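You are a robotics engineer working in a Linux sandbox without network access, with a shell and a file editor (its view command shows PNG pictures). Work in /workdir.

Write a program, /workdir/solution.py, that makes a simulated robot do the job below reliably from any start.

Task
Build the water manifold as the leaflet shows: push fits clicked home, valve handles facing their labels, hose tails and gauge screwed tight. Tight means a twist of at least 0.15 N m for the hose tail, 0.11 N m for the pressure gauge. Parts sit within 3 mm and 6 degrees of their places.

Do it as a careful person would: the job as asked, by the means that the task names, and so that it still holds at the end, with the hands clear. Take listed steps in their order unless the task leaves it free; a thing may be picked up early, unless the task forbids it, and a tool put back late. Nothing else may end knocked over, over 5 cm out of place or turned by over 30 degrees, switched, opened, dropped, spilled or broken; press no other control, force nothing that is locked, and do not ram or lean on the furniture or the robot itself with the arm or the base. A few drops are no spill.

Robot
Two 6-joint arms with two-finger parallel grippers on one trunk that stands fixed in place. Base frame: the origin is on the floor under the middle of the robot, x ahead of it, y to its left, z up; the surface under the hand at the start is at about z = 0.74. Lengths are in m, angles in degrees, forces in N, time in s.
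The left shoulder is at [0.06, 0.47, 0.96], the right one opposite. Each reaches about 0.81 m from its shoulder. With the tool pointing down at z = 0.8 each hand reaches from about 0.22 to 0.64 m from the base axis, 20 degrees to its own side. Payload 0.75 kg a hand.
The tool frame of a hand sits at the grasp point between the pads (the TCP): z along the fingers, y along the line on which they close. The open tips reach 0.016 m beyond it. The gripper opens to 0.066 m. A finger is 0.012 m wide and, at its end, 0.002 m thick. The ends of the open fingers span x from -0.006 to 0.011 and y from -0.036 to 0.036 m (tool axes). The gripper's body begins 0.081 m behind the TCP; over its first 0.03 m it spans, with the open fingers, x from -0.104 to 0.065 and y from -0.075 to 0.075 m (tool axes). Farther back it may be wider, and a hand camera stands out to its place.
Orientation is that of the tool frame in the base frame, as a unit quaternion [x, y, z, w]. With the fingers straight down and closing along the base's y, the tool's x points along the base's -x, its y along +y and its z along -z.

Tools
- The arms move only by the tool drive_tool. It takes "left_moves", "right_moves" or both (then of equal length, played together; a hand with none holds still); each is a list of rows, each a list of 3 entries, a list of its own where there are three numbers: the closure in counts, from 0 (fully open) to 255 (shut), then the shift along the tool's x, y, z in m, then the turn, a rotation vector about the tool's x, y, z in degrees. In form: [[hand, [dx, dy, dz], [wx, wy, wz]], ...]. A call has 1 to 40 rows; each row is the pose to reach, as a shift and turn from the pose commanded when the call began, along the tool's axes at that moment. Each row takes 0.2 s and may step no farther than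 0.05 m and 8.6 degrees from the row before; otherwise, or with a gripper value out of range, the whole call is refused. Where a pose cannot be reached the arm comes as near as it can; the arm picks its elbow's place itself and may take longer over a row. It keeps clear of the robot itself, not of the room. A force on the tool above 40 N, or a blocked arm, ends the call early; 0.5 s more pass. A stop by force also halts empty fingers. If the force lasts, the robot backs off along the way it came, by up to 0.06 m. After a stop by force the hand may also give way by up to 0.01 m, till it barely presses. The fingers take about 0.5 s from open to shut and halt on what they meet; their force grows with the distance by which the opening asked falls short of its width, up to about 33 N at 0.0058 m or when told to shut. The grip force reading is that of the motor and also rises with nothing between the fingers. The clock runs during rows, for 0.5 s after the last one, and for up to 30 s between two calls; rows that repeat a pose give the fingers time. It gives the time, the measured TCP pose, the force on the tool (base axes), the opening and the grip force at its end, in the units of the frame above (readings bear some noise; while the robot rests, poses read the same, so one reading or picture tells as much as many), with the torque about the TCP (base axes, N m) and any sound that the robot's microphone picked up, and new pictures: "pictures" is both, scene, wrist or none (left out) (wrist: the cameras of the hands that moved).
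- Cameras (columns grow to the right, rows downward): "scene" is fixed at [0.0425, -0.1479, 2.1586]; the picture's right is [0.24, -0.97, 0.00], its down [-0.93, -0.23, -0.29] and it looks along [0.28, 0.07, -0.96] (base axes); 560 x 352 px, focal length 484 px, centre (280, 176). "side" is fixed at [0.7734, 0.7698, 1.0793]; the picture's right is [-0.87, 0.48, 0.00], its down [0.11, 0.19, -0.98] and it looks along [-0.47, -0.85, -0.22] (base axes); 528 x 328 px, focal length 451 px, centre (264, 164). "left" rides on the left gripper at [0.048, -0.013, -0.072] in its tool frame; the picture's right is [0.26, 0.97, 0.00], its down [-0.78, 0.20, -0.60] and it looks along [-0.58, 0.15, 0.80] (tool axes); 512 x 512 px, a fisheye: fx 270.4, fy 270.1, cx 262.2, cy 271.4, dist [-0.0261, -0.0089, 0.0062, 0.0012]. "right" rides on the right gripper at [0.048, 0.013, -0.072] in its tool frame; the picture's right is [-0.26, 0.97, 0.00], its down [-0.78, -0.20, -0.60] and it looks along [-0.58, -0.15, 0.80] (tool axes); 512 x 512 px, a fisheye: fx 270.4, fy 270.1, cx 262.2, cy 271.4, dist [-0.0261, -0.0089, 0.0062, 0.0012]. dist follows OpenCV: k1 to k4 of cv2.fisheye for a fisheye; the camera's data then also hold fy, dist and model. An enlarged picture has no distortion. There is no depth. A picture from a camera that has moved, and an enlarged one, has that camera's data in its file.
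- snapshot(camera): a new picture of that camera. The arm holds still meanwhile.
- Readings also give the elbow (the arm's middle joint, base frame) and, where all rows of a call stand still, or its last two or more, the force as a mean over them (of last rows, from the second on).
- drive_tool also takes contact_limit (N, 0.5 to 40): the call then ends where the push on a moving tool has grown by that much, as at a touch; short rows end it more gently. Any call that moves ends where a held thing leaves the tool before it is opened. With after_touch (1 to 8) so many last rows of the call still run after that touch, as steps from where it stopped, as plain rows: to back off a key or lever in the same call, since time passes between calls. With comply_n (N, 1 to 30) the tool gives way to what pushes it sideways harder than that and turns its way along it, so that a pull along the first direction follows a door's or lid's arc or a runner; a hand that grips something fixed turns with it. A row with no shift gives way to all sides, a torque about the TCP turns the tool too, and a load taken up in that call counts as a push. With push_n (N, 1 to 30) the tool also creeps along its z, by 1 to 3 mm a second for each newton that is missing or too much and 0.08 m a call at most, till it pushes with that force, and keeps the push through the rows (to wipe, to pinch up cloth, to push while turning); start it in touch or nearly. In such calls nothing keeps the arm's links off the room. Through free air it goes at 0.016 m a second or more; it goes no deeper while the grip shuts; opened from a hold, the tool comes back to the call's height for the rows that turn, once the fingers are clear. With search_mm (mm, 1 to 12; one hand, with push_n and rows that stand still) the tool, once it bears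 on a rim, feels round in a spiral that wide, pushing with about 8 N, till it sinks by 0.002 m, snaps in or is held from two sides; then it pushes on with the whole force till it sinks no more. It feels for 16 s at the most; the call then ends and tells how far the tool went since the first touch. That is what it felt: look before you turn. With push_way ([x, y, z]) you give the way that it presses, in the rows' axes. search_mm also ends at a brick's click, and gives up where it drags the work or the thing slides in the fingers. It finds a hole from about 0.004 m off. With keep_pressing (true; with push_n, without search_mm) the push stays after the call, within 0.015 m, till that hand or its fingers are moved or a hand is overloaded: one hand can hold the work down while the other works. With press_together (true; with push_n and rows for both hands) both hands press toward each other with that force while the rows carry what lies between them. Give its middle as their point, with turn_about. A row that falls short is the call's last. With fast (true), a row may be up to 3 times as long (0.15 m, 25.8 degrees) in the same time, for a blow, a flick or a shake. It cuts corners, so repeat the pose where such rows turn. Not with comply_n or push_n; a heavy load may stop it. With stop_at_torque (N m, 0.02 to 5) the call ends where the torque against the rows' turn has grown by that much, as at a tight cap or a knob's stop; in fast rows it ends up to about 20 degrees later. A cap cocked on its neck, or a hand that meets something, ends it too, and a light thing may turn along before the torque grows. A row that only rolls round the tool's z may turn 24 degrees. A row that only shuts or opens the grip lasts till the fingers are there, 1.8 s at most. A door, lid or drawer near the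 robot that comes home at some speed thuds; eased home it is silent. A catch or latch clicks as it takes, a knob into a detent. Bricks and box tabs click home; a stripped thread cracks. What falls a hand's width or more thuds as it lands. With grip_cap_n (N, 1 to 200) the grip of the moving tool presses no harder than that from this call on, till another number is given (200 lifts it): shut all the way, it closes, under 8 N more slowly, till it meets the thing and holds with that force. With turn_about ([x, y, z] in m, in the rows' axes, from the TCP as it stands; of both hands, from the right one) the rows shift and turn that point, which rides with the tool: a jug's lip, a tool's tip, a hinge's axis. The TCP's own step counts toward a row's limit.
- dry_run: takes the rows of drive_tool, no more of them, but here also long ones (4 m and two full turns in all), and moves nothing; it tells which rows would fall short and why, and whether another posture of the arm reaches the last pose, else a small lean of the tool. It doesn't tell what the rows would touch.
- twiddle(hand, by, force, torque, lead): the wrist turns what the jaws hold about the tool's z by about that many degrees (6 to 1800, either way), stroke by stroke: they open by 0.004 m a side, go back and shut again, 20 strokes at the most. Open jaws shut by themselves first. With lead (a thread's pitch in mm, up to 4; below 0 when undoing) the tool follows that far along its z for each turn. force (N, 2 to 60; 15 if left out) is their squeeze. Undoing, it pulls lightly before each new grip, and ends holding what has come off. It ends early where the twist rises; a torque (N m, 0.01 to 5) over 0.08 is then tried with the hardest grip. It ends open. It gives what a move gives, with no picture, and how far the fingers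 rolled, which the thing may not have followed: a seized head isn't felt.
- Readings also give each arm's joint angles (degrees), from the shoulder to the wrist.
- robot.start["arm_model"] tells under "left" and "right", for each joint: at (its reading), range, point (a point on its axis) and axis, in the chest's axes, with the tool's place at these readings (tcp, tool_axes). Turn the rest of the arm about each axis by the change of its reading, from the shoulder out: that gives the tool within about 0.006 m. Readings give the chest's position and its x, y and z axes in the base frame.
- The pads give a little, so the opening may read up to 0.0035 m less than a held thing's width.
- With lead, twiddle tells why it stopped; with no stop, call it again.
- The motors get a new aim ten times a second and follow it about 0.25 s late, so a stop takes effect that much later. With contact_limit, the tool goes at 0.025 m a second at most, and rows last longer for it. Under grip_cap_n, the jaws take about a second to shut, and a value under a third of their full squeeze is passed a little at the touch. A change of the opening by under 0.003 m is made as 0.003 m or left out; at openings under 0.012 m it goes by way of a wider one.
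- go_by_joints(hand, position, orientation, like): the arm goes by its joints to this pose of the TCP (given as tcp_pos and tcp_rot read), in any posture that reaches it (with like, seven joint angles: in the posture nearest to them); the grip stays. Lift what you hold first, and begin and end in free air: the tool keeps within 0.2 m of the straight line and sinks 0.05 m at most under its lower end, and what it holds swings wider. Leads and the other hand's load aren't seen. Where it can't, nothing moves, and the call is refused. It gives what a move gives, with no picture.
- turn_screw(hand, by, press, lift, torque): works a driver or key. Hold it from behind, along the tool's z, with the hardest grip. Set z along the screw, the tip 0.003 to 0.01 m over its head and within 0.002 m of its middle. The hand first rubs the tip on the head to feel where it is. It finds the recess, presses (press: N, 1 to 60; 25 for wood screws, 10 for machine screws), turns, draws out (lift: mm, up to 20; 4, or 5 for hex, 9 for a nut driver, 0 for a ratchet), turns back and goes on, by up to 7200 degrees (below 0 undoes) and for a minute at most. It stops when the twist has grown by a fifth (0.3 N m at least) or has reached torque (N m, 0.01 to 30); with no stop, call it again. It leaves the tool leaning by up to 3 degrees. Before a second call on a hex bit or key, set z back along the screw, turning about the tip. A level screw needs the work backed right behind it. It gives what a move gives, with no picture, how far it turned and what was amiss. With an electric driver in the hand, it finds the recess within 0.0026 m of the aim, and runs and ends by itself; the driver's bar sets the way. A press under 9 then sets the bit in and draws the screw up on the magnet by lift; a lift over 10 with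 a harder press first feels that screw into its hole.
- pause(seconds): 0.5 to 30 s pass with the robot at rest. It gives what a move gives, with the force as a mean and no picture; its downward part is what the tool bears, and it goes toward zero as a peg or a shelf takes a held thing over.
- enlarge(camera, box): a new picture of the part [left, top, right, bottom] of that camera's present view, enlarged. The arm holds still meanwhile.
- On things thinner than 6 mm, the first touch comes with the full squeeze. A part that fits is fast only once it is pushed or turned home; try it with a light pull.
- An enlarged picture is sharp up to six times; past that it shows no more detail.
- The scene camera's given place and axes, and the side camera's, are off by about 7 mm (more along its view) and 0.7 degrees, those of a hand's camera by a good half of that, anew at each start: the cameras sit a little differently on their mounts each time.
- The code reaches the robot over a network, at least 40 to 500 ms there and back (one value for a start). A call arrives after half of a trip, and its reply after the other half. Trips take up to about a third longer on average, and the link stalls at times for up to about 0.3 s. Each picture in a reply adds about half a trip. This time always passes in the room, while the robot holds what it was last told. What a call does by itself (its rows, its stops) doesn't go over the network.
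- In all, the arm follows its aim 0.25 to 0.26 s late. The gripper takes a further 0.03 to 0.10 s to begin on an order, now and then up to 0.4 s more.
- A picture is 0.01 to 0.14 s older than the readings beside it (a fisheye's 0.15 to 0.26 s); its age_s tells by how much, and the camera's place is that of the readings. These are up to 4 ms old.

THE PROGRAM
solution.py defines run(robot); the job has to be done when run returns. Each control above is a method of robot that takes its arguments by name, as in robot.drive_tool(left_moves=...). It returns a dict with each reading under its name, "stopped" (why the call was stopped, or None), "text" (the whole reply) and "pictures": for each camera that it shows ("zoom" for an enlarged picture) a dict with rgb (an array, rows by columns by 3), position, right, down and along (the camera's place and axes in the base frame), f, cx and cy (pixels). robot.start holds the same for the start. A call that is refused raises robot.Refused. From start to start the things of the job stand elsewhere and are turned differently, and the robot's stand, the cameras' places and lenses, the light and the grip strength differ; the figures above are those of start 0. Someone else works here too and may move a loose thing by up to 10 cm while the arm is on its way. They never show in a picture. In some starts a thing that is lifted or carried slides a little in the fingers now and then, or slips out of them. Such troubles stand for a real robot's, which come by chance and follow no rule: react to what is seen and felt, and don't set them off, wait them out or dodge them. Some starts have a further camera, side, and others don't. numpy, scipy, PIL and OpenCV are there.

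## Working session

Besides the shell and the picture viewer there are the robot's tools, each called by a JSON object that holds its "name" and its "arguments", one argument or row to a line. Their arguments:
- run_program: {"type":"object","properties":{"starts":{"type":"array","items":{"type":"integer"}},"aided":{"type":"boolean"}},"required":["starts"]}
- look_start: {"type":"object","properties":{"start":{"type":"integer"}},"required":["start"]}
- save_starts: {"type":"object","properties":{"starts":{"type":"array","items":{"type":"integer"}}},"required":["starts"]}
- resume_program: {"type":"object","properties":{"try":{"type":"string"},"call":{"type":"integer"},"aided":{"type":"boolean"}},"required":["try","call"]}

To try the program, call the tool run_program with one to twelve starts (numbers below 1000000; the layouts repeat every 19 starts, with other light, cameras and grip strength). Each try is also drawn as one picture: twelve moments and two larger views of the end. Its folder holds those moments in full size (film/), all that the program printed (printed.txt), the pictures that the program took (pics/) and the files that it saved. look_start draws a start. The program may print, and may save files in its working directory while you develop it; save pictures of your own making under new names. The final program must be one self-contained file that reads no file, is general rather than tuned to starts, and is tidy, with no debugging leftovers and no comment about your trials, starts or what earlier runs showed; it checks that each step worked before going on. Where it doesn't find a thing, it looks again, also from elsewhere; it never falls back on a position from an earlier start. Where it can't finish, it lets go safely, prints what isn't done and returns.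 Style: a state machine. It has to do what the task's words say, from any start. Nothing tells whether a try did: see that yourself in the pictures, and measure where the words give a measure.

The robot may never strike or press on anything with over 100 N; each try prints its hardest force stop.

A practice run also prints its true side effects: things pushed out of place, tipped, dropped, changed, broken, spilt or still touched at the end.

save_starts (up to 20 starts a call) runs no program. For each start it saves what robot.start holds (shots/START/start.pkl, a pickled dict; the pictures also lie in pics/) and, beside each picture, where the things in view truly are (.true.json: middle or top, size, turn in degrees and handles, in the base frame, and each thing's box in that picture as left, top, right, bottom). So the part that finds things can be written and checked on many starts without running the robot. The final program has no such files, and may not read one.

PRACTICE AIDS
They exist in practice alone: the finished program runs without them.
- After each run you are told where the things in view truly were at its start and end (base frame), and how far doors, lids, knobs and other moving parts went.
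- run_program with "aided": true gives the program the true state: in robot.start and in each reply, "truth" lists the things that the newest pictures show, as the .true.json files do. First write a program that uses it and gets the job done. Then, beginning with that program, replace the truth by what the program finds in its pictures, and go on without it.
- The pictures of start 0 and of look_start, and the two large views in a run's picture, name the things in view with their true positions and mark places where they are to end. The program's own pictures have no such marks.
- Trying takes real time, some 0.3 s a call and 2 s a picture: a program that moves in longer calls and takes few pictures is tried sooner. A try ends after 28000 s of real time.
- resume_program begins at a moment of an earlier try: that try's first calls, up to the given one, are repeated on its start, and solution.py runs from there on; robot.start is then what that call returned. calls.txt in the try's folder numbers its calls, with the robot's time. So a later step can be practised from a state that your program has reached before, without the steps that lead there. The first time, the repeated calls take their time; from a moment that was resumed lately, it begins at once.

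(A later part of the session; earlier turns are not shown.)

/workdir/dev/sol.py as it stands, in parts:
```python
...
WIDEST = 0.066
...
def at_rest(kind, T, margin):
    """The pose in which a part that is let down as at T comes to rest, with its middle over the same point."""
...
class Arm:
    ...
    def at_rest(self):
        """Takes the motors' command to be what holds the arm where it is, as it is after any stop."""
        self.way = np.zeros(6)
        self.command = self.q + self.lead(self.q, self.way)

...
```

{"name": "run_program", "arguments": {
  "starts": [8040,8043,8046,8049,8052,8055]
}}

```text
start 8040: the program ran to its end; ended at 1236 s after 787 calls; force stops 0; side effects: none; picture: runs/047_start8040/film.png
truly, at the start (base frame, m): strainer washer middle [0.423, -0.005, 0.761], turned 86.0 degrees; strainer washer middle [0.38, -0.211, 0.761], turned 147.0 degrees; strainer washer middle [0.381, -0.265, 0.761], turned 145.0 degrees; short riser pipe middle [0.552, 0.406, 0.765], turned -85.0 degrees; red valve middle [0.346, 0.393, 0.768], turned 85.0 degrees; hose tail middle [0.327, 0.295, 0.759], turned -100.0 degrees; medium riser pipe middle [0.504, 0.414, 0.788], turned 40.0 degrees; blue valve middle [0.391, 0.504, 0.768], turned -25.0 degrees; hose tail middle [0.323, -0.048, 0.762], turned 167.0 degrees; long riser pipe middle [0.529, 0.484, 0.764], turned -26.0 degrees; yellow valve middle [0.425, 0.4, 0.771], turned -107.0 degrees; hose tail middle [0.351, 0.057, 0.767], turned -133.0 degrees; gauge adaptor middle [0.37, -0.147, 0.769], turned 22.0 degrees; pressure gauge middle [0.524, -0.264, 0.77], turned -89.0 degrees; manifold pipe middle [0.515, 0.11, 0.786], turned -90.0 degrees; manifold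 work board middle [0.495, 0.11, 0.752], turned -90.0 degrees
truly, at the end (base frame, m): strainer washer middle [0.526, 0.237, 0.901], turned 93.0 degrees; strainer washer middle [0.526, 0.153, 0.918], turned -138.0 degrees; strainer washer middle [0.528, 0.069, 0.936], turned 35.0 degrees; short riser pipe middle [0.527, 0.238, 0.829], turned -169.0 degrees; red valve middle [0.518, 0.237, 0.87], turned -87.0 degrees; hose tail middle [0.527, 0.153, 0.94], turned -139.0 degrees; medium riser pipe middle [0.527, 0.153, 0.838], turned 129.0 degrees; blue valve middle [0.519, 0.152, 0.887], turned -88.0 degrees; hose tail middle [0.527, 0.237, 0.923], turned 166.0 degrees; long riser pipe middle [0.527, 0.068, 0.847], turned 176.0 degrees; yellow valve middle [0.519, 0.068, 0.905], turned -89.0 degrees; hose tail middle [0.527, 0.068, 0.958], turned -131.0 degrees; gauge adaptor middle [0.528, -0.017, 0.824], turned -50.0 degrees; pressure gauge middle [0.528, -0.017, 0.86], turned -89.0 degrees
blue riser: let go for the test
gauge adaptor: let go for the test
red valve: let go for the test
blue valve: let go for the test
strainer washer on the red valve: the fingers did not close on the strainer washer
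strainer washer on the red valve: it does not sit in its place
strainer washer on the blue valve: it does not sit in its place
strainer washer on the yellow valve: let go for the test
pressure gauge: let go for the test
The manifold is built.

start 8043: the program ran to its end; ended at 1290 s after 825 calls; force stops 0; side effects: none; picture: runs/047_start8043/film.png
truly, at the start (base frame, m): strainer washer middle [0.446, -0.309, 0.749], turned -172.0 degrees; strainer washer middle [0.42, -0.007, 0.761], turned 112.0 degrees; strainer washer middle [0.403, -0.052, 0.761], turned -9.0 degrees; short riser pipe middle [0.45, 0.492, 0.764], turned 27.0 degrees; red valve middle [0.545, 0.508, 0.768], turned 16.0 degrees; hose tail middle [0.412, 0.313, 0.767], turned -101.0 degrees; medium riser pipe middle [0.57, 0.424, 0.765], turned -98.0 degrees; blue valve middle [0.366, 0.261, 0.768], turned 117.0 degrees; hose tail middle [0.352, 0.347, 0.767], turned -130.0 degrees; long riser pipe middle [0.634, 0.492, 0.764], turned -176.0 degrees; yellow valve middle [0.623, 0.296, 0.768], turned 48.0 degrees; hose tail middle [0.357, 0.021, 0.767], turned 121.0 degrees; gauge adaptor middle [0.607, -0.063, 0.769], turned 138.0 degrees; pressure gauge middle [0.589, -0.198, 0.77], turned 37.0 degrees; manifold pipe middle [0.515, 0.11, 0.786], turned -90.0 degrees; manifold work board middle [0.495, 0.11, 0.752], turned -90.0 degrees
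truly, at the end (base frame, m): strainer washer middle [0.528, 0.068, 0.936], turned -27.0 degrees; strainer washer middle [0.527, 0.236, 0.901], turned 108.0 degrees; strainer washer middle [0.529, 0.152, 0.918], turned 126.0 degrees; short riser pipe middle [0.528, 0.237, 0.829], turned 93.0 degrees; red valve middle [0.52, 0.237, 0.87], turned -89.0 degrees; hose tail middle [0.529, 0.151, 0.94], turned 130.0 degrees; medium riser pipe middle [0.528, 0.152, 0.838], turned 100.0 degrees; blue valve middle [0.52, 0.151, 0.888], turned -87.0 degrees; hose tail middle [0.528, 0.237, 0.923], turned 79.0 degrees; long riser pipe middle [0.528, 0.067, 0.847], turned 165.0 degrees; yellow valve middle [0.52, 0.066, 0.905], turned -87.0 degrees; hose tail middle [0.528, 0.067, 0.958], turned -129.0 degrees; gauge adaptor middle [0.528, -0.018, 0.824], turned -152.0 degrees; pressure gauge middle [0.528, -0.018, 0.86], turned 62.0 degrees
red riser: let go for the test
blue riser: let go for the test
yellow riser: let go for the test
yellow riser: the left arm was stopped in row 5 (left hand): the held thing left the tool; the commanded pose is now the measured one
red valve: let go for the test
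The red valve could not be put back: the left arm was stopped in row 9 (left hand): the held thing left the tool; the commanded pose is now the measured one
blue valve: let go for the test
yellow valve: let go for the test
strainer washer on the blue valve: let go for the test
strainer washer on the yellow valve: let go for the test
hose tail on the yellow valve: let go for the test
hose tail on the blue valve: let go for the test
hose tail on the red valve: let go for the test
pressure gauge: let go for the test
The manifold is built.

start 8046: the program ran to its end; ended at 1161 s after 783 calls; force stops 0; side effects: none; picture: runs/047_start8046/film.png
truly, at the start (base frame, m): strainer washer middle [0.317, -0.213, 0.761], turned 164.0 degrees; strainer washer middle [0.285, -0.122, 0.761], turned 131.0 degrees; strainer washer middle [0.338, -0.258, 0.761], turned -104.0 degrees; short riser pipe middle [0.606, 0.141, 0.764], turned 34.0 degrees; red valve middle [0.457, 0.401, 0.768], turned -149.0 degrees; hose tail middle [0.611, 0.263, 0.761], turned 5.0 degrees; medium riser pipe middle [0.638, 0.533, 0.753], turned -119.0 degrees; blue valve middle [0.308, 0.229, 0.768], turned 3.0 degrees; hose tail middle [0.352, -0.127, 0.767], turned -100.0 degrees; long riser pipe middle [0.35, 0.313, 0.765], turned 158.0 degrees; yellow valve middle [0.311, 0.157, 0.768], turned 108.0 degrees; hose tail middle [0.314, -0.025, 0.767], turned 2.0 degrees; gauge adaptor middle [0.374, -0.368, 0.757], turned -90.0 degrees; pressure gauge middle [0.471, -0.416, 0.758], turned -146.0 degrees; manifold pipe middle [0.465, 0.06, 0.786], turned -90.0 degrees; manifold work board middle [0.445, 0.06, 0.752], turned -90.0 degrees
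truly, at the end (base frame, m): strainer washer middle [0.477, 0.103, 0.918], turned 88.0 degrees; strainer washer middle [0.476, 0.187, 0.901], turned 134.0 degrees; strainer washer middle [0.476, 0.016, 0.936], turned -149.0 degrees; short riser pipe middle [0.477, 0.187, 0.829], turned -170.0 degrees; red valve middle [0.468, 0.187, 0.87], turned -87.0 degrees; hose tail middle [0.477, 0.187, 0.923], turned -30.0 degrees; medium riser pipe middle [0.477, 0.102, 0.838], turned -109.0 degrees; blue valve middle [0.468, 0.102, 0.888], turned -86.0 degrees; hose tail middle [0.476, 0.102, 0.94], turned 140.0 degrees; long riser pipe middle [0.476, 0.017, 0.847], turned -165.0 degrees; yellow valve middle [0.468, 0.017, 0.905], turned -90.0 degrees; hose tail middle [0.476, 0.017, 0.958], turned -155.0 degrees; gauge adaptor middle [0.477, -0.068, 0.824], turned 110.0 degrees; pressure gauge middle [0.477, -0.068, 0.86], turned 17.0 degrees
blue riser: the left arm was stopped in row 9 (left hand): the held thing left the tool; the commanded pose is now the measured one
blue riser: let go for the test
yellow riser: let go for the test
gauge adaptor: let go for the test
red valve: let go for the test
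blue valve: let go for the test
yellow valve: let go for the test
strainer washer on the yellow valve: let go for the test
hose tail on the blue valve: let go for the test
hose tail on the red valve: let go for the test
The hose tail could not be put back: the left arm was stopped in row 3 (left hand): the held thing left the tool; the commanded pose is now the measured one
pressure gauge: the right arm was stopped in row 5 (right hand): the held thing left the tool; the commanded pose is now the measured one
The manifold is built.

start 8049: the program ran to its end; ended at 1545 s after 864 calls; force stops 0; side effects: manifold tail0 on the floor; manifold tail2 on the floor; picture: runs/047_start8049/film.png
truly, at the start (base frame, m): strainer washer middle [0.347, -0.22, 0.761], turned -10.0 degrees; strainer washer middle [0.363, -0.41, 0.761], turned 9.0 degrees; strainer washer middle [0.363, -0.164, 0.761], turned -48.0 degrees; short riser pipe middle [0.39, 0.099, 0.765], turned -123.0 degrees; red valve middle [0.612, 0.247, 0.768], turned 49.0 degrees; hose tail middle [0.329, 0.22, 0.761], turned 140.0 degrees; medium riser pipe middle [0.384, 0.276, 0.765], turned 46.0 degrees; blue valve middle [0.634, 0.037, 0.768], turned -160.0 degrees; hose tail middle [0.307, -0.103, 0.755], turned -153.0 degrees; long riser pipe middle [0.575, 0.369, 0.753], turned -121.0 degrees; yellow valve middle [0.314, 0.101, 0.761], turned -176.0 degrees; hose tail middle [0.345, -0.269, 0.767], turned 151.0 degrees; gauge adaptor middle [0.644, -0.305, 0.769], turned -93.0 degrees; pressure gauge middle [0.649, -0.352, 0.77], turned 94.0 degrees; manifold pipe middle [0.515, -0.09, 0.786], turned -90.0 degrees; manifold work board middle [0.495, -0.09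, 0.752], turned -90.0 degrees
truly, at the end (base frame, m): strainer washer middle [0.528, -0.049, 0.918], turned 66.0 degrees; strainer washer middle [0.528, -0.132, 0.936], turned 19.0 degrees; strainer washer middle [0.527, 0.036, 0.901], turned 127.0 degrees; short riser pipe middle [0.527, 0.037, 0.829], turned 137.0 degrees; red valve middle [0.519, 0.037, 0.87], turned -89.0 degrees; hose tail middle [-0.038, 0.322, 0.015], turned 139.0 degrees; medium riser pipe middle [0.527, -0.048, 0.838], turned 145.0 degrees; blue valve middle [0.519, -0.048, 0.887], turned -90.0 degrees; hose tail middle [0.527, -0.132, 0.958], turned -145.0 degrees; long riser pipe middle [0.527, -0.133, 0.847], turned -108.0 degrees; yellow valve middle [0.519, -0.133, 0.905], turned -88.0 degrees; hose tail middle [-0.203, -0.575, 0.018], turned -42.0 degrees; gauge adaptor middle [0.528, -0.218, 0.824], turned 169.0 degrees; pressure gauge middle [0.649, -0.352, 0.77], turned 94.0 degrees
red riser: let go for the test
blue riser: let go for the test
yellow riser: let go for the test
red valve: let go for the test
yellow valve: let go for the test
strainer washer on the red valve: let go for the test
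strainer washer on the yellow valve: let go for the test
hose tail on the yellow valve: let go for the test
hose tail on the blue valve: let go for the test
hose tail on the blue valve: it is nowhere to be seen
hose tail on the red valve: it is nowhere to be seen
hose tail on the blue valve: it is nowhere to be seen
hose tail on the red valve: it is nowhere to be seen
hose tail on the red valve: it is nowhere to be seen
hose tail on the blue valve: it is nowhere to be seen
Not done: hose tail on the blue valve, hose tail on the red valve, pressure gauge

start 8052: the program ran to its end; ended at 731 s after 484 calls; force stops 0; side effects: manifold valve2 on the floor; picture: runs/047_start8052/film.png
truly, at the start (base frame, m): strainer washer middle [0.361, -0.12, 0.761], turned 179.0 degrees; strainer washer middle [0.364, -0.176, 0.761], turned 30.0 degrees; strainer washer middle [0.449, -0.21, 0.762], turned -8.0 degrees; short riser pipe middle [0.368, 0.338, 0.765], turned -142.0 degrees; red valve middle [0.611, 0.376, 0.768], turned 140.0 degrees; hose tail middle [0.343, 0.008, 0.767], turned -159.0 degrees; medium riser pipe middle [0.407, 0.187, 0.765], turned 166.0 degrees; blue valve middle [0.317, 0.163, 0.765], turned -173.0 degrees; hose tail middle [0.625, 0.114, 0.767], turned -28.0 degrees; long riser pipe middle [0.627, 0.18, 0.764], turned 65.0 degrees; yellow valve middle [0.438, 0.41, 0.767], turned 127.0 degrees; hose tail middle [0.389, -0.303, 0.767], turned 74.0 degrees; gauge adaptor middle [0.46, -0.31, 0.774], turned -90.0 degrees; pressure gauge middle [0.481, -0.374, 0.77], turned 59.0 degrees; manifold pipe middle [0.515, 0.01, 0.786], turned -90.0 degrees; manifold work board middle [0.495, 0.01, 0.752], turned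 -90.0 degrees
truly, at the end (base frame, m): strainer washer middle [0.361, -0.12, 0.761], turned 179.0 degrees; strainer washer middle [0.364, -0.176, 0.761], turned 30.0 degrees; strainer washer middle [0.449, -0.21, 0.762], turned -8.0 degrees; short riser pipe middle [0.527, 0.137, 0.829], turned 150.0 degrees; red valve middle [0.519, 0.137, 0.87], turned -89.0 degrees; hose tail middle [0.321, 0.029, 0.762], turned 89.0 degrees; medium riser pipe middle [0.528, 0.052, 0.838], turned 173.0 degrees; blue valve middle [0.519, 0.052, 0.887], turned -90.0 degrees; hose tail middle [0.625, 0.114, 0.767], turned -28.0 degrees; long riser pipe middle [0.528, -0.033, 0.847], turned -147.0 degrees; yellow valve middle [0.568, 0.267, 0.025], turned -159.0 degrees; hose tail middle [0.39, -0.303, 0.767], turned 74.0 degrees; gauge adaptor middle [0.528, -0.118, 0.824], turned 100.0 degrees; pressure gauge middle [0.481, -0.374, 0.77], turned 59.0 degrees
red riser: let go for the test
yellow riser: let go for the test
The yellow riser could not be put back: the left arm was stopped in row 3 (left hand): the held thing left the tool; the commanded pose is now the measured one
gauge adaptor: let go for the test
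blue valve: let go for the test
yellow valve: let go for the test
yellow valve: it is nowhere to be seen
yellow valve: it is nowhere to be seen
yellow valve: it is nowhere to be seen
Not done: yellow valve, strainer washer on the red valve, strainer washer on the blue valve, strainer washer on the yellow valve, hose tail on the yellow valve, hose tail on the blue valve, hose tail on the red valve, pressure gauge

start 8055: the program ran to its end; ended at 673 s after 438 calls; force stops 0; side effects: none; picture: runs/047_start8055/film.png
truly, at the start (base frame, m): strainer washer middle [0.367, -0.284, 0.761], turned 28.0 degrees; strainer washer middle [0.321, -0.18, 0.75], turned 136.0 degrees; strainer washer middle [0.377, -0.218, 0.761], turned 33.0 degrees; short riser pipe middle [0.62, 0.351, 0.765], turned 29.0 degrees; red valve middle [0.355, 0.348, 0.768], turned -21.0 degrees; hose tail middle [0.537, 0.379, 0.767], turned -42.0 degrees; medium riser pipe middle [0.472, 0.366, 0.765], turned 1.0 degrees; blue valve middle [0.65, 0.148, 0.768], turned -48.0 degrees; hose tail middle [0.402, 0.165, 0.767], turned -179.0 degrees; long riser pipe middle [0.336, 0.137, 0.764], turned 54.0 degrees; yellow valve middle [0.643, 0.264, 0.772], turned 33.0 degrees; hose tail middle [0.376, -0.032, 0.767], turned -45.0 degrees; gauge adaptor middle [0.388, -0.133, 0.769], turned -169.0 degrees; pressure gauge middle [0.539, -0.354, 0.77], turned -179.0 degrees; manifold pipe middle [0.515, 0.01, 0.786], turned -90.0 degrees; manifold work board middle [0.495, 0.01, 0.752], turned -90.0 degrees
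truly, at the end (base frame, m): strainer washer middle [0.367, -0.284, 0.761], turned 28.0 degrees; strainer washer middle [0.321, -0.18, 0.75], turned 136.0 degrees; strainer washer middle [0.377, -0.218, 0.761], turned 33.0 degrees; short riser pipe middle [0.527, 0.138, 0.829], turned 157.0 degrees; red valve middle [0.519, 0.138, 0.871], turned -88.0 degrees; hose tail middle [0.537, 0.379, 0.767], turned -42.0 degrees; medium riser pipe middle [0.527, 0.053, 0.838], turned 140.0 degrees; blue valve middle [0.519, 0.052, 0.887], turned -87.0 degrees; hose tail middle [0.402, 0.165, 0.767], turned -179.0 degrees; long riser pipe middle [0.527, -0.032, 0.847], turned -159.0 degrees; yellow valve middle [0.646, 0.011, 0.768], turned 105.0 degrees; hose tail middle [0.376, -0.032, 0.767], turned -45.0 degrees; gauge adaptor middle [0.527, -0.117, 0.824], turned -75.0 degrees; pressure gauge middle [0.539, -0.354, 0.77], turned -179.0 degrees
red riser: let go for the test
red valve: let go for the test
blue valve: let go for the test
yellow valve: let go for the test
yellow valve: there is no way to take it
yellow valve: there is no way to take it
yellow valve: there is no way to take it
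yellow valve: there is no way to take it
yellow valve: there is no way to take it
yellow valve: there is no way to take it
yellow valve: there is no way to take it
yellow valve: there is no way to take it
yellow valve: there is no way to take it
yellow valve: there is no way to take it
yellow valve: there is no way to take it
Not done: yellow valve, strainer washer on the red valve, strainer washer on the blue valve, strainer washer on the yellow valve, hose tail on the yellow valve, hose tail on the blue valve, hose tail on the red valve, pressure gauge
```

```bash
cd /workdir && for s in 8049 8052 8055; do echo == $s; grep -nE "INJECT|TROUBLE|== leg|hanging|survey|  found" runs/047_start$s/log.txt | tail -42 | cut -c1-190; done
```

```text
== 8049
487: 855.6 == leg strainer washer 17.6 right False [ -30. -139.   38.] [-141. -280.   24.] give 0.0
507: 899.5 == leg strainer washer 4.9 right True [-145. -280.   23.] [ 12. -42. 193.] give 0.0
531: 936.9 == leg hose tail 3.5 right True [-170. -179.   27.] [ 12. -42. 188.] give 0.0
542: 964.3 INJECT carry hose tail [-10. -62. 255.]
545: 967.7 TROUBLE let go for the test
547: 970.7 ## survey hose tail on the yellow valve
549: 973.8   found pressure gauge 370 0.8 0.38 [ 134. -262.   30.]
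550: 973.8 survey 13 missing ['hose tail']
558: 986.3   hanging hose tail 0.27 -0.18 [ 30. -39. 222.] 24.0
560: 986.3 == leg hose tail 4.9 right True [-210.  -13.   15.] [ 12. -42. 188.] give 0.0
590:1030.4 == leg hose tail 6.2 left True [-187.  310.   22.] [ 12.  42. 170.] give 0.0
603:1057.7 INJECT carry hose tail [-98. 244. 195.]
605:1060.8 TROUBLE let go for the test
607:1063.8 ## survey hose tail on the blue valve
609:1066.8   found pressure gauge 371 0.8 0.38 [ 134. -262.   30.]
610:1066.8 survey 12 missing ['hose tail', 'hose tail']
618:1079.6   hanging hose tail 0.52 -0.02 [ 11.  20. 197.] 43.0
629:1145.6 TROUBLE it is nowhere to be seen
631:1149.3 ## survey hose tail on the blue valve
633:1152.0   found pressure gauge 373 0.81 0.38 [ 134. -262.   30.]
634:1152.0 survey 12 missing ['hose tail', 'hose tail']
645:1221.2 TROUBLE it is nowhere to be seen
647:1223.3 ## survey hose tail on the red valve
649:1226.0   found pressure gauge 379 0.81 0.38 [ 134. -262.   30.]
650:1226.0 survey 12 missing ['hose tail', 'hose tail']
658:1237.6   hanging hose tail 0.27 -0.1 [ 21.  30. 193.] 28.0
669:1300.5 TROUBLE it is nowhere to be seen
671:1304.3 ## survey hose tail on the blue valve
673:1307.0   found pressure gauge 370 0.8 0.38 [ 134. -262.   30.]
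674:1307.0 survey 12 missing ['hose tail', 'hose tail']
682:1318.7   hanging hose tail 0.28 -0.4 [ -1. 121. 183.] 22.0
693:1379.0 TROUBLE it is nowhere to be seen
695:1380.9 ## survey hose tail on the red valve
697:1383.5   found pressure gauge 337 0.8 0.34 [ 134. -262.   30.]
698:1383.5 survey 12 missing ['hose tail', 'hose tail']
706:1395.0   hanging hose tail 0.0 -0.72 [ 43. 123. 210.] 92.0
717:1458.8 TROUBLE it is nowhere to be seen
719:1460.6 ## survey hose tail on the red valve
721:1463.3   found pressure gauge 364 0.8 0.38 [ 134. -262.   30.]
722:1463.3 survey 12 missing ['hose tail', 'hose tail']
730:1475.4   hanging hose tail 0.28 0.09 [  2.  60. 207.] 52.0
741:1538.8 TROUBLE it is nowhere to be seen
== 8052
172: 253.3   found gauge adaptor 562 0.82 0.6 [ -62. -320.   38.]
173: 253.3   found pressure gauge 290 0.79 0.3 [ -33. -383.   30.]
174: 253.3 survey 14 missing []
182: 260.3   hanging gauge adaptor 0.0 -0.84 [  36. -107.   98.] 19.0
184: 260.3 == leg gauge adaptor 3.7 right True [ -62. -320.   38.] [  12. -128.   62.] give 0.0
215: 304.7 == leg red valve 3.7 left True [101. 360.  31.] [ 12. 128.  99.] give 0.0
258: 362.7 == leg blue valve 6.0 left True [-191.  155.   32.] [ 12.  42. 116.] give 0.0
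268: 385.2 INJECT carry blue valve [-151.  128.  110.]
269: 388.0 TROUBLE let go for the test
271: 390.5 ## survey blue valve
273: 392.8   found blue valve 1491 0.83 0.67 [-134.  133.   31.]
274: 392.8   found pressure gauge 349 0.79 0.37 [ -34. -384.   30.]
275: 392.8 survey 14 missing []
283: 400.9   hanging blue valve 0.0 -0.79 [ -8.  52. 136.] 58.0
285: 400.9 == leg blue valve 7.2 left True [-134.  133.   31.] [ 12.  42. 116.] give 0.0
335: 477.7 == leg yellow valve 5.9 left True [-74. 400.  33.] [ 12. -42. 134.] give 0.0
346: 505.4 INJECT carry yellow valve [  1. -25. 228.]
349: 508.1 TROUBLE let go for the test
351: 510.5 ## survey yellow valve
353: 513.1   found hose tail 510 0.81 0.61 [-195.   18.   21.]
354: 513.1   found pressure gauge 347 0.8 0.36 [ -35. -384.   30.]
355: 513.1 survey 13 missing ['yellow valve']
363: 521.9   hanging yellow valve 0.0 -0.71 [-10. -20. 170.] 22.0
369: 542.4   found strainer washer 161 0.94 0.37 [-152. -185.   21.]
370: 542.4   found strainer washer 150 0.88 0.41 [-155. -129.   21.]
371: 542.4   found strainer washer 107 0.8 0.36 [ -68. -218.   21.]
377: 583.4 TROUBLE it is nowhere to be seen
379: 589.1 ## survey yellow valve
381: 591.7   found pressure gauge 345 0.79 0.36 [ -34. -384.   30.]
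382: 591.7 survey 13 missing ['yellow valve']
390: 599.2   hanging yellow valve 0.0 -0.73 [-14. -42. 158.] 56.0
396: 617.3   found strainer washer 158 0.95 0.36 [-152. -184.   21.]
397: 617.3   found strainer washer 121 0.83 0.37 [ -68. -218.   21.]
403: 654.6 TROUBLE it is nowhere to be seen
405: 659.7 ## survey yellow valve
407: 662.3   found pressure gauge 288 0.79 0.3 [ -34. -383.   30.]
408: 662.3 survey 13 missing ['yellow valve']
416: 670.0   hanging yellow valve 0.0 -0.75 [ -1. -22. 157.] 70.0
420: 675.4   found pressure gauge 507 0.86 0.46 [ -35. -383.   30.]
423: 688.1   found strainer washer 162 0.97 0.36 [-152. -185.   21.]
424: 688.1   found strainer washer 117 0.84 0.36 [ -67. -218.   21.]
430: 723.8 TROUBLE it is nowhere to be seen
== 8055
326: 605.5   found yellow valve 1569 0.87 0.65 [132.  -7.  31.]
327: 605.5 survey 14 missing []
329: 605.5 TROUBLE there is no way to take it
331: 605.5 ## survey yellow valve
333: 605.5   found yellow valve 1608 0.87 0.66 [132.  -7.  31.]
334: 605.5 survey 14 missing []
336: 605.5 TROUBLE there is no way to take it
338: 605.5 ## survey yellow valve
340: 605.5   found yellow valve 1635 0.88 0.66 [132.  -7.  31.]
341: 605.5 survey 14 missing []
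343: 605.5 TROUBLE there is no way to take it
345: 605.5 ## survey yellow valve
347: 605.5   found yellow valve 1621 0.88 0.66 [132.  -7.  31.]
348: 605.5 survey 14 missing []
350: 605.5 TROUBLE there is no way to take it
352: 605.5 ## survey yellow valve
354: 605.5   found yellow valve 1602 0.87 0.67 [132.  -7.  31.]
355: 605.5 survey 14 missing []
357: 605.5 TROUBLE there is no way to take it
359: 605.5 ## survey yellow valve
361: 605.5   found yellow valve 1603 0.87 0.67 [132.  -7.  31.]
362: 605.5 survey 14 missing []
364: 605.5 TROUBLE there is no way to take it
366: 605.5 ## survey yellow valve
368: 605.5   found yellow valve 1575 0.86 0.66 [132.  -7.  31.]
369: 605.5 survey 14 missing []
371: 605.5 TROUBLE there is no way to take it
373: 605.5 ## survey yellow valve
375: 605.5   found yellow valve 1568 0.86 0.66 [132.  -7.  31.]
376: 605.5 survey 14 missing []
378: 605.5 TROUBLE there is no way to take it
380: 605.5 ## survey yellow valve
382: 605.5   found yellow valve 1594 0.87 0.66 [132.  -7.  31.]
383: 605.5 survey 14 missing []
385: 605.5 TROUBLE there is no way to take it
387: 605.5 ## survey yellow valve
389: 605.5   found yellow valve 1542 0.85 0.66 [132.  -7.  31.]
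390: 605.5 survey 14 missing []
392: 605.5 TROUBLE there is no way to take it
394: 605.5 ## survey yellow valve
396: 605.5   found yellow valve 1614 0.87 0.67 [132.  -7.  31.]
397: 605.5 survey 14 missing []
```

View /workdir/runs/047_start8049/film.png

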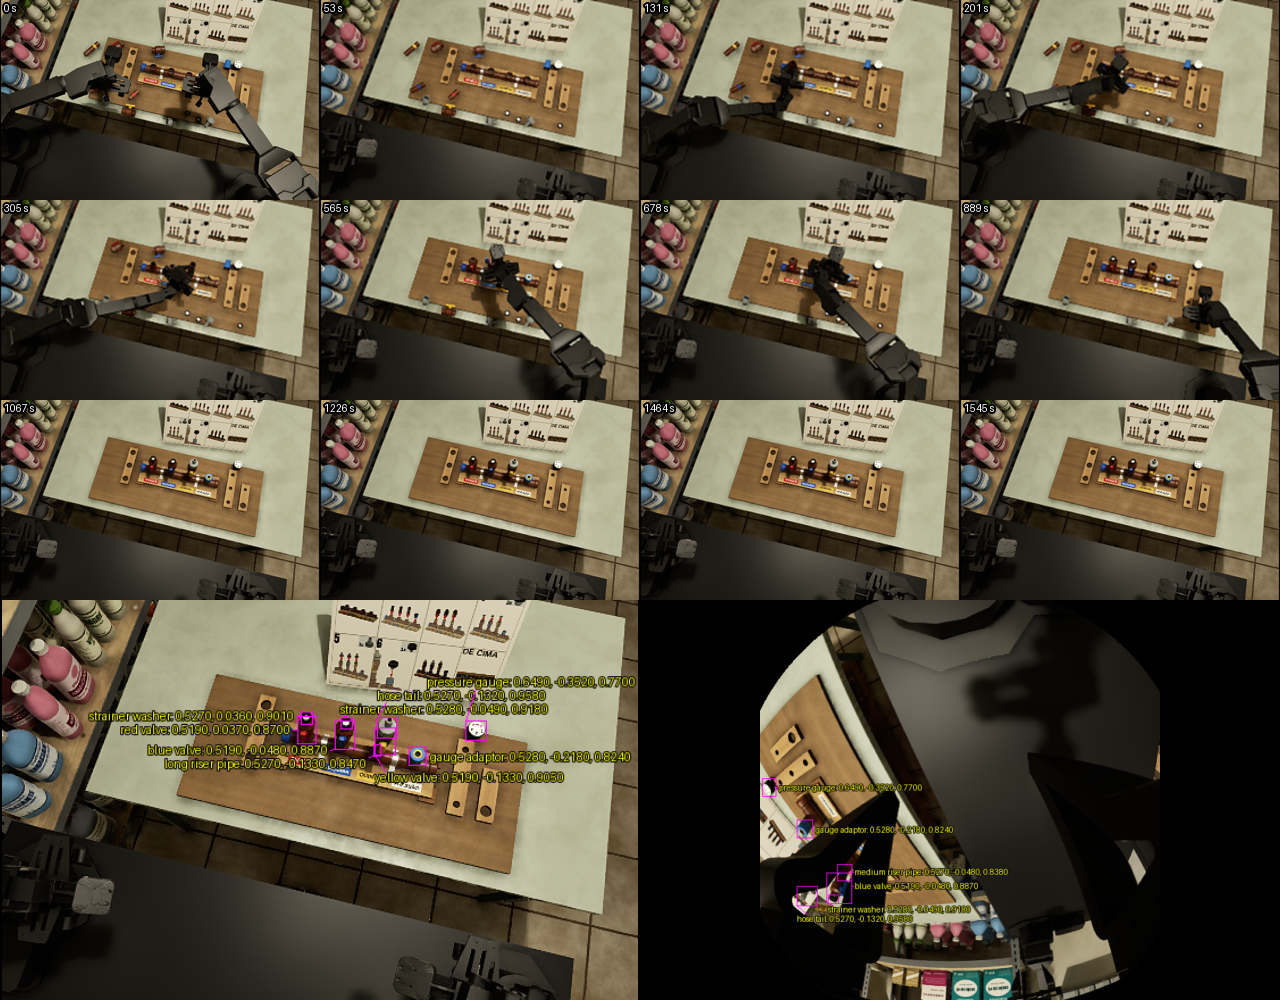

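```bash
cd /workdir && for s in 8040 8043 8046; do echo == $s; grep -nE "INJECT|TROUBLE|hanging.* 0\.[5-9]|leaning|  board" runs/047_start$s/log.txt | cut -c1-170; done; grep -n -B22 -A3 "does not sit" runs/047_start8040/log.txt | cut -c1-210
```

```text
== 8040
71: 122.6 INJECT carry blue riser [ -4. 144. 201.]
72: 125.5 TROUBLE let go for the test
92: 155.3   leaning 0.79 0.23 [-24. 147.  56.] 58.0
172: 282.7 INJECT offer gauge adaptor [   8. -128.  125.]
173: 285.8 TROUBLE let go for the test
243: 408.5 INJECT offer red valve [  2. 121. 162.]
244: 411.5 TROUBLE let go for the test
328: 573.8 INJECT offer blue valve [  3.  37. 176.]
329: 576.7 TROUBLE let go for the test
432: 777.1 TROUBLE the fingers did not close on the strainer washer
462: 822.6 TROUBLE it does not sit in its place
529: 919.4 TROUBLE it does not sit in its place
568: 984.7 INJECT lift strainer washer [-134. -384.   80.]
569: 987.8 TROUBLE let go for the test
633:1082.5   leaning 0.46 0.26 [-188.  186.   16.] 78.0
663:1119.2   leaning 0.51 0.52 [-195. -159.   23.] 132.0
700:1173.6 INJECT carry pressure gauge [  28. -279.  120.]
701:1176.7 TROUBLE let go for the test
== 8043
43:  71.9 INJECT offer red riser [ 14. 136. 136.]
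44:  75.0 TROUBLE let go for the test
93: 140.2 INJECT carry blue riser [ 54. 271. 110.]
94: 142.8 TROUBLE let go for the test
147: 225.3 INJECT offer yellow riser [ 12. -44. 172.]
148: 228.3 TROUBLE let go for the test
172: 274.7 TROUBLE the left arm was stopped in row 5 (left hand): the held thing left the tool; the commanded pose is now the measured one
244: 392.0 INJECT offer red valve [  3. 123. 161.]
245: 395.5 TROUBLE let go for the test
313: 518.1 INJECT offer blue valve [  2.  38. 174.]
314: 521.0 TROUBLE let go for the test
387: 666.4 INJECT offer yellow valve [  5. -45. 172.]
388: 669.4 TROUBLE let go for the test
494: 858.8 INJECT carry strainer washer [-57. -99. 207.]
496: 861.6 TROUBLE let go for the test
545: 942.4 INJECT offer strainer washer [  6. -48. 231.]
546: 945.5 TROUBLE let go for the test
573: 978.8 INJECT lift hose tail [-150.  -84.   81.]
574: 981.7 TROUBLE let go for the test
623:1061.3 INJECT offer hose tail [  5.  39. 205.]
624:1064.6 TROUBLE let go for the test
680:1164.2 INJECT carry hose tail [ -1. 162. 237.]
682:1167.1 TROUBLE let go for the test
734:1242.0 INJECT lift pressure gauge [  73. -307.   84.]
735:1245.3 TROUBLE let go for the test
== 8046
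95: 128.4 TROUBLE the left arm was stopped in row 9 (left hand): the held thing left the tool; the commanded pose is now the measured one
132: 187.2 INJECT carry blue riser [104. 359.  80.]
133: 190.6 TROUBLE let go for the test
178: 252.8 INJECT offer yellow riser [  3. -43. 151.]
179: 256.3 TROUBLE let go for the test
233: 336.8 INJECT carry gauge adaptor [ -29. -287.   95.]
234: 339.2 TROUBLE let go for the test
287: 419.3 INJECT offer red valve [ 17. 135. 161.]
288: 422.0 TROUBLE let go for the test
365: 564.6 INJECT carry blue valve [-57.  59. 224.]
367: 567.6 TROUBLE let go for the test
434: 675.3 INJECT carry yellow valve [-95.  71. 198.]
435: 679.1 TROUBLE let go for the test
565: 870.2 INJECT offer strainer washer [ 13. -43. 229.]
566: 873.2 TROUBLE let go for the test
626: 951.5 INJECT offer hose tail [  7.  42. 205.]
627: 954.3 TROUBLE let go for the test
684:1048.2 INJECT offer hose tail [-70. 341.  54.]
685:1051.4 TROUBLE let go for the test
729:1103.8   leaning 0.52 0.62 [   7. -474.   18.] 177.0
737:1114.4 TROUBLE the right arm was stopped in row 5 (right hand): the held thing left the tool; the commanded pose is now the measured one
440- 782.8 ## pick strainer washer on the red valve
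441- 794.4     look left refine 0.93 1005 [ 1.   0.3 -0.1] [-0.2 -0.3 -0. ]
442- 794.4 locate strainer washer [(1.43, 0.82), (0.67, 0.2)] 0.62 [ 0.1 -0.   1.3] [-1.9  1.7  0. ]
443- 798.8    reach miss [-0.2 -0.7 -0.1] lean 3.0 [  44.   48.   70.    6.   63. -104.]
444- 801.1 pick strainer washer left width 0.024 0.0194 3.0
445- 803.1     look left refine 0.95 906 [ 0.7  0.1 -0. ] [-0.1 -0.3 -0. ]
446- 803.1 held strainer washer 0.73 227 [ 0.3 -0.2 -2.1] [-0.6  2.8  0.8]
447- 803.1 ## drop_in strainer washer on the red valve
448- 803.1     path 3 top 0.25 0.1
449- 810.5     look left refine 0.9 657 [-0.4 -0.4 -0. ] [-0.2  0.   0.1]
450- 810.5 held strainer washer 0.61 223 [ 0.3 -0.1 -0.4] [-0.   0.1  0. ]
451- 810.5 held strainer washer 0.61 223 [ 0.3 -0.1 -0.4] [0.  0.1 0. ]
452- 810.5     shift 0.82 1177 [ 0.1 -0.1  0.7]
453- 810.5     carrier 0.78 [0.1 0.2]
454- 815.8     offered [-0.  -0.2  7.7] [-0.2  0.2 -0.1] F [ 0.  -0.4 -1.9] T [-0.01 -0.09  0.02]
455- 817.2     lowered [0.9 0.8 1.4] [ 0.1 -0.2 -0.1] F [-0.3 -0.2  1.6] T [0.03 0.13 0.01]
456- 819.1     dropping [-0.3  0.1 -1.2] [ 0.3  0.  -0.1] F [ 1.6 -0.4 -2. ] T [-0.1  -0.11 -0.  ]
457- 822.6 ## check_fit strainer washer on the red valve
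458- 822.6     look left refine 0.91 801 [ 0.1  0.1 -0. ] [-0.2  0.   0.1]
459- 822.6     shift 0.83 1409 [ 0.4 -0.2  0.5]
460- 822.6   rings [(0.65, 0.33, 0.97), (0.74, 0.29, 0.94), (0.36, 0.19, 0.83), (0.72, 0.26, 0.89), (0.49, 0.28, 0.93), (0.39, 0.31, 0.93)]
461- 822.6   standing strainer washer [0.74] True 0 [-5.7 -4.4  8.8] [-13.   38.2  38.1] 8.0
462: 822.6 TROUBLE it does not sit in its place
463- 822.6 ## recover strainer washer on the red valve
464- 825.3 ## survey strainer washer on the red valve
465- 827.9 board [0.5  0.12] [0. 0. 0.] [ 0.  0. -0.]
--
507- 881.9 ## pick strainer washer on the blue valve
508- 890.0     look left refine 0.79 652 [0.2 0.8 0.1] [-0.1 -0.   0. ]
509- 890.0 locate strainer washer [(1.35, 0.82)] 0.54 [-0.3  0.8  0.4] [1.4 0.8 0. ]
510- 894.3    reach miss [ 0.7 -0.1 -0.5] lean 31.0 [ 58.  45.  81. -28.  30.  54.]
511- 896.9 pick strainer washer left width 0.024 0.0194 2.4
512- 898.8     look left refine 0.76 538 [ 0.4  0.2 -0.7] [0.1 0.3 0.1]
513- 898.8 held strainer washer 0.56 255 [ 2.4 -0.5 -3.2] [-0.5  2.4 -0. ]
514- 898.8 held strainer washer 0.52 268 [ 2.5 -0.5 -3.3] [-0.5  2.5 -0.1]
515- 898.8 ## drop_in strainer washer on the blue valve
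516- 898.8     path 3 top 0.25 0.1
517- 906.5     look left refine 0.9 902 [ 0.3 -0.2 -0.3] [-0.2  0.1 -0.1]
518- 906.5 held strainer washer 0.77 220 [-0.2  0.   0.4] [-0.  -0.6  0.3]
519- 906.5     shift 0.88 1576 [0.1 0.3 0.7]
520- 906.5     carrier 0.83 [ 0.2 -0.1]
521- 911.9     offered [ 0.2 -0.6  6.9] [-0.1  0.2 -0.2] F [ 1.7 -0.6  1.1] T [ 0.06  0.08 -0.03]
522- 913.3     lowered [ 1.7 -1.1  4.1] [-0.2 -0.4 -0.1] F [-0.7  0.5  3.9] T [0.04 0.11 0.01]
523- 916.1     dropping [ 0.6 -0.2  0.7] [-0.  -0.3 -0.2] F [0.3 0.6 3.2] T [-0.06 -0.08 -0.  ]
524- 919.4 ## check_fit strainer washer on the blue valve
525- 919.4     look left refine 0.9 1126 [0.1 0.3 0.1] [-0.2  0.1 -0. ]
526- 919.4     shift 0.89 1528 [0.4 0.4 0.3]
527- 919.4   rings [(0.28, 0.28, 0.9), (0.86, 0.35, 0.97), (0.86, 0.36, 0.97), (0.47, 0.27, 0.91), (0.2, 0.15, 0.9), (0.31, 0.29, 0.91)]
528- 919.4   standing strainer washer [0.86] True 0 [ 2.6 -1.4  5.7] [-30.7   0.1 120.7] 7.94
529: 919.4 TROUBLE it does not sit in its place
530- 919.4 ## recover strainer washer on the blue valve
531- 922.0 ## survey strainer washer on the blue valve
532- 924.1 board [0.5  0.12] [-0.  0.  0.] [0. 0. 0.]
```

```bash
cd /workdir && cat dev/log.py | head -120; cat dev/RESUME; cat build.py; ls runs/046_start8043 runs/046_start8049; grep -nE "INJECT|TROUBLE|CHECKPOINT" runs/046_start8043/log.txt | tail -30; grep -nE "INJECT|TROUBLE|CHECKPOINT" runs/046_start8049/log.txt | tail -30
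```

```text
import sys,pickle,time,traceback
sys.path.insert(0,'/workdir/dev')
LOG=open('log.txt','w'); CLOCK=[0.0]; CALLS=[]; DEV={}
def log(*a): print(f'{CLOCK[0]:6.1f}',*a,file=LOG,flush=True)
def show(T):
    d=untwist(T); return f'{(d[:3]*1000).round(1)} {deg(d[3:]).round(1)}'
np.set_printoptions(suppress=True,linewidth=200,precision=3,legacy="1.25")
_take=Arm.take
def take(arm,reply):
    r=_take(arm,reply); CLOCK[0]=reply.get('t',CLOCK[0])
    if reply.get('stopped') and 'torque grew' not in reply['stopped']: log('STOP',reply['stopped'])
    for line in reply.get('text','').splitlines():
        if line.startswith('heard') or not line.startswith(('t:','left_','right_','chest','truth','stopped')) and line.strip() and 'joints allow' not in line: log('  TEXT',line[:200])
    CALLS.append((CLOCK[0],arm.side,getattr(arm,'command',None),arm.q,arm.force,arm.torque,arm.opening))
    return r
Arm.take=take
def state(arm,H,goal,t):
    T=arm.tool()@H.in_hand; log('   ',t,show(inv(shift(*goal[:3,3]))@T@inv(goal)@shift(*goal[:3,3])),'F',arm.force.round(1),'T',arm.torque.round(2))
def tell(arm,part,what=''):
    tr=arm.reply.get('truth') or []
    for x in tr:
        if x['name']=='manifold pipe': DEV['B']=shift(x['centre'][0],x['centre'][1],0.74)@rz(wrap(2*(x['yaw']+90))/2)
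    if not tr or 'B' not in DEV: return
    for x in tr:
        c=apply(inv(DEV['B']),x['centre'])
        if 'manifold' not in x['name'] and norm((c-part.middle)*[1,1,0.3])<0.02: what+=f" | {x['name'].split()[-1]} {(c*1000).round()} y{x['yaw']+90:.0f} t{x.get('tilt')}"
    log('  truth',what,'mine',(part.middle*1000).round())
FITS=[]
def note_fit(H,arm,view,part,T,T2,share):
    if share<0.55 and len(FITS)<24:
        import truth
        seen=inv(arm.camera()); o=H.around(arm,part)+[(H.fixed(part),seen)]
        FITS.append(truth.label(truth.draw(view,[(part.solids,seen@T,(255,0,0)),(part.solids,seen@T2,(0,255,0))],o,gamma=0.6),f'{CLOCK[0]:.0f} {part.kind.name} {share:.2f}'))
def dump_world(plan,name,**more):
    pickle.dump(dict(parts=[(p.kind.name,p.T,p.state) for p in plan.parts],leaflet=[(b.frame,b.half) for b in plan.leaflet],arms=[(a.side,a.q,a.board,a.offsets,a.opening,a.mount) for a in plan.arms],**more),open(f'{name}{CLOCK[0]:.0f}.pkl','wb'))
_path=Planner.path
def path_(plan,arm,goal,load=()):
    t=time.process_time()
    try: r=_path(plan,arm,goal,load)
    except Trouble: dump_world(plan,'path',side=arm.side,goal=goal,load=load); raise
    if load or len(r)>2: log('    path',len(r),'top',arm.tool(r)[:,2,3].max().round(2),round(time.process_time()-t,1))
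    return r
Planner.path=path_
_recover=Builder.recover
def recover(b): dump_world(b.plan,'trouble',in_hand=b.hands.in_hand); return _recover(b)
Builder.recover=recover
class Counted:
    """counts the calls, so that a checkpoint knows where to resume"""
    def __init__(self,robot): self._r=robot; self.start=robot.start; self.Refused=robot.Refused; self.n=0
    def __getattr__(self,name):
        f=getattr(self._r,name)
        def g(**k): r=f(**k); self.n+=1; return r
        return g
_choose=Builder.choose
def choose(b):
    done=sum(s.done for s in b.slots)
    if done>=DEV.get('stop',99): return b.finish
    if done!=DEV.get('done') and all(a.mount is not None for a in b.arms):
        DEV['done']=done; P=b.plan.parts
        st=dict(parts=[(p.kind.name,p.T,p.state,p.others) for p in P],slots=[(P.index(s.part) if s.part else None,s.done,s.turned) for s in b.slots],
            arms=[{k:v for k,v in vars(a).items() if k not in('robot','reply')} for a in b.arms],leaflet=[(x.frame,x.half) for x in b.plan.leaflet],sightings=b.sightings,
            start={k:v for k,v in b.robot.start.items()},B=DEV.get('B'),n=b.robot.n)
        st['start']['pictures']={k:{} for k in st['start']['pictures']}
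        pickle.dump(st,open(f'ck{done}.pkl','wb')); log('CHECKPOINT',done,'call',b.robot.n)
    return _choose(b)
Builder.choose=choose
def resumed(robot,path):
    path,*stop=path.split(); DEV['stop']=int((stop+[99])[0])
    st=pickle.load(open(path,'rb')); now=robot.pause(seconds=0.5); robot.start=dict(st['start']); robot.n+=st['n']; b=Builder(robot); own={k.name:k for k in KINDS}
    for n,T,state,others in st['parts']: p=Part(own[n],T,*others); p.state=state; b.plan.parts.append(p)
    for s,(i,done,turned) in zip(b.slots,st['slots']): s.part,s.done,s.turned=None if i is None else b.plan.parts[i],done,turned
    for a,v in zip(b.arms,st['arms']): vars(a).update(v); a.take(now)
    b.plan.leaflet=[Block(f,h) for f,h in st['leaflet']]; b.leaflet=b.plan.leaflet[0].frame@shift(-15*MM,0,-147.5*MM); b.sightings=st['sightings']; b.start=b.choose; b.vetted=set(b.loose())
    if st['B'] is not None: DEV['B']=st['B']
    return b
def run(robot):
    import truth,os
    t0=time.process_time(); w0=time.time(); robot=Counted(robot)
    for x in robot.start.get('truth') or []:
        if x['name']=='manifold pipe': DEV['B']=shift(x['centre'][0],x['centre'][1],0.74)
    try: (resumed(robot,open('/workdir/dev/RESUME').read().strip()) if robot.start.get('t',1)>1 else Builder(robot)).run()
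    except Exception: log(traceback.format_exc()); print(traceback.format_exc()[-600:])
    log('cpu',round(time.process_time()-t0),'wall',round(time.time()-w0))
    pickle.dump(CALLS,open('calls.pkl','wb'))
    if FITS: truth.sheet(FITS,4,'fits.png',0.6)
/workdir/dev/ck_8026_8.pkl 10
"""build.py [extra.py ...]: joins src/*.py into dev/sol.py; with extras (or 'final') also into solution.py. 'final' drops the lines marked #dev"""
import glob,sys
s='\n\n\n'.join(open(f).read().strip('\n') for f in sorted(glob.glob('/workdir/src/[0-9]*.py')))+'\n'
open('/workdir/dev/sol.py','w').write(s+'\ndef log(*a): pass\n')
if sys.argv[1:]==['final']:
    open('/workdir/solution.py','w').write(''.join(l for l in s.splitlines(True) if not l.rstrip().endswith('#dev')))
elif sys.argv[1:]:
    open('/workdir/solution.py','w').write(s+''.join('\n\n'+open(f).read() for f in sys.argv[1:]))
runs/046_start8043:
calls.pkl
calls.txt
ck0.pkl
ck1.pkl
ck2.pkl
ck3.pkl
ck4.pkl
ck5.pkl
ck6.pkl
film
film.png
fits.png
log.txt
pics
printed.txt
solution.py
trouble145.pkl
trouble227.pkl
trouble343.pkl
trouble458.pkl
trouble587.pkl
trouble659.pkl
trouble732.pkl
trouble76.pkl
trouble806.pkl

runs/046_start8049:
calls.pkl
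calls.txt
ck0.pkl
ck1.pkl
ck2.pkl
ck3.pkl
ck4.pkl
ck5.pkl
ck6.pkl
film
film.png
fits.png
log.txt
pics
printed.txt
solution.py
trouble174.pkl
trouble255.pkl
trouble391.pkl
trouble629.pkl
trouble666.pkl
trouble675.pkl
trouble79.pkl
31:  44.0 CHECKPOINT 0 call 24
43:  73.0 INJECT offer red riser [ 15. 136. 136.]
44:  75.8 TROUBLE let go for the test
82: 125.9 CHECKPOINT 1 call 80
93: 142.2 INJECT carry blue riser [ 54. 270. 109.]
94: 145.0 TROUBLE let go for the test
133: 198.5 CHECKPOINT 2 call 133
145: 224.5 INJECT offer yellow riser [ 12. -44. 171.]
146: 227.3 TROUBLE let go for the test
185: 271.7 CHECKPOINT 3 call 189
212: 310.1 CHECKPOINT 4 call 214
224: 339.8 INJECT offer red valve [ 17. 138. 160.]
225: 343.4 TROUBLE let go for the test
281: 438.3 CHECKPOINT 5 call 288
289: 458.4 TROUBLE the left arm was stopped in row 5 (left hand): the held thing left the tool; the commanded pose is now the measured one
339: 536.1 CHECKPOINT 6 call 350
351: 584.2 INJECT offer yellow valve [  5. -46. 224.]
352: 587.0 TROUBLE let go for the test
376: 659.4 TROUBLE it is nowhere to be seen
400: 732.4 TROUBLE it is nowhere to be seen
424: 805.9 TROUBLE it is nowhere to be seen
31:  49.1 CHECKPOINT 0 call 25
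42:  76.0 INJECT carry red riser [-65. 194.  96.]
43:  79.2 TROUBLE let go for the test
83: 143.0 CHECKPOINT 1 call 81
95: 170.5 INJECT offer blue riser [  2.  45. 142.]
96: 173.9 TROUBLE let go for the test
135: 233.0 CHECKPOINT 2 call 140
144: 251.4 INJECT lift yellow riser [ 83. 446.  66.]
145: 254.8 TROUBLE let go for the test
181: 313.7 CHECKPOINT 3 call 192
208: 361.8 CHECKPOINT 4 call 220
216: 387.9 INJECT lift red valve [ 91. 326.  83.]
217: 391.3 TROUBLE let go for the test
265: 482.9 CHECKPOINT 5 call 287
315: 593.9 CHECKPOINT 6 call 343
327: 625.9 INJECT offer yellow valve [ 11. -50. 231.]
328: 629.4 TROUBLE let go for the test
348: 666.5 TROUBLE the yellow valve is not where it was seen
356: 675.0 TROUBLE there is no way to take it
364: 675.0 TROUBLE there is no way to take it
372: 675.0 TROUBLE there is no way to take it
380: 675.0 TROUBLE there is no way to take it
388: 675.0 TROUBLE there is no way to take it
396: 675.0 TROUBLE there is no way to take it
404: 675.0 TROUBLE there is no way to take it
412: 675.0 TROUBLE there is no way to take it
420: 675.0 TROUBLE there is no way to take it
428: 675.0 TROUBLE there is no way to take it
```

```bash
cd /workdir && for s in 8043:587 8049:629 8040:545 8046:545; do r=${s%:*}; t=${s#*:}; echo == $r; grep -nE "INJECT offer (yellow|blue) valve" runs/046_start$r/log.txt; grep -E "CHECKPOINT" runs/046_start$r/log.txt | tail -2; grep -n snapshot runs/046_start$r/calls.txt | cut -c1-100 | head -12; done
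cat > dev/hang.py <<'EOF'
# practice only: resume after a valve was lost over its place
_resumed=resumed
def resumed(robot,path):
    b=_resumed(robot,path); slot=next(s for s in b.slots if not s.done); slot.visited=True; b.slot=slot
    b.plan.parts=[p for p in b.plan.parts if p.kind is not slot.kind]
    for a in b.arms: a.at_rest(); a.closure=int(np.clip(255*(1-a.opening/WIDEST),0,255))
    b.start=b.survey; return b
EOF
```

```text
== 8043
351: 584.2 INJECT offer yellow valve [  5. -46. 224.]
 438.3 CHECKPOINT 5 call 288
 536.1 CHECKPOINT 6 call 350
3:3 5.6 s snapshot
43:43 81.5 s snapshot
96:96 150.2 s snapshot
153:153 232.7 s snapshot
238:238 361.9 s snapshot
300:300 463.6 s snapshot
371:371 592.8 s snapshot
407:407 667.2 s snapshot
442:442 739.2 s snapshot
== 8049
327: 625.9 INJECT offer yellow valve [ 11. -50. 231.]
 482.9 CHECKPOINT 5 call 287
 593.9 CHECKPOINT 6 call 343
3:3 5.3 s snapshot
43:43 85.2 s snapshot
101:101 180.6 s snapshot
156:156 262.2 s snapshot
236:236 397.4 s snapshot
363:363 635.3 s snapshot
383:383 675.3 s snapshot
393:393 685.1 s snapshot
403:403 694.2 s snapshot
413:413 703.5 s snapshot
423:423 712.6 s snapshot
433:433 721.6 s snapshot
== 8040
287: 535.7 INJECT offer blue valve [  4.  37. 203.]
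 491.4 CHECKPOINT 5 call 287
 667.6 CHECKPOINT 6 call 383
3:3 5.4 s snapshot
77:77 132.8 s snapshot
165:165 280.4 s snapshot
225:225 377.9 s snapshot
307:307 544.5 s snapshot
323:323 565.4 s snapshot
334:334 578.3 s snapshot
386:386 672.8 s snapshot
397:397 685.2 s snapshot
408:408 698.4 s snapshot
419:419 710.5 s snapshot
430:430 722.2 s snapshot
== 8046
 393.9 CHECKPOINT 5 call 266
 512.8 CHECKPOINT 6 call 333
3:3 4.6 s snapshot
110:110 170.4 s snapshot
168:168 256.6 s snapshot
217:217 325.2 s snapshot
283:283 435.9 s snapshot
353:353 553.0 s snapshot
371:371 593.3 s snapshot
378:378 597.4 s snapshot
385:385 602.1 s snapshot
399:399 635.3 s snapshot
434:434 708.4 s snapshot
466:466 772.8 s snapshot
```

```bash
cd /workdir && echo "/workdir/runs/046_start8043/ck6.pkl 7" > dev/RESUME && python build.py dev/log.py dev/hang.py
```

```text
(no output)
```

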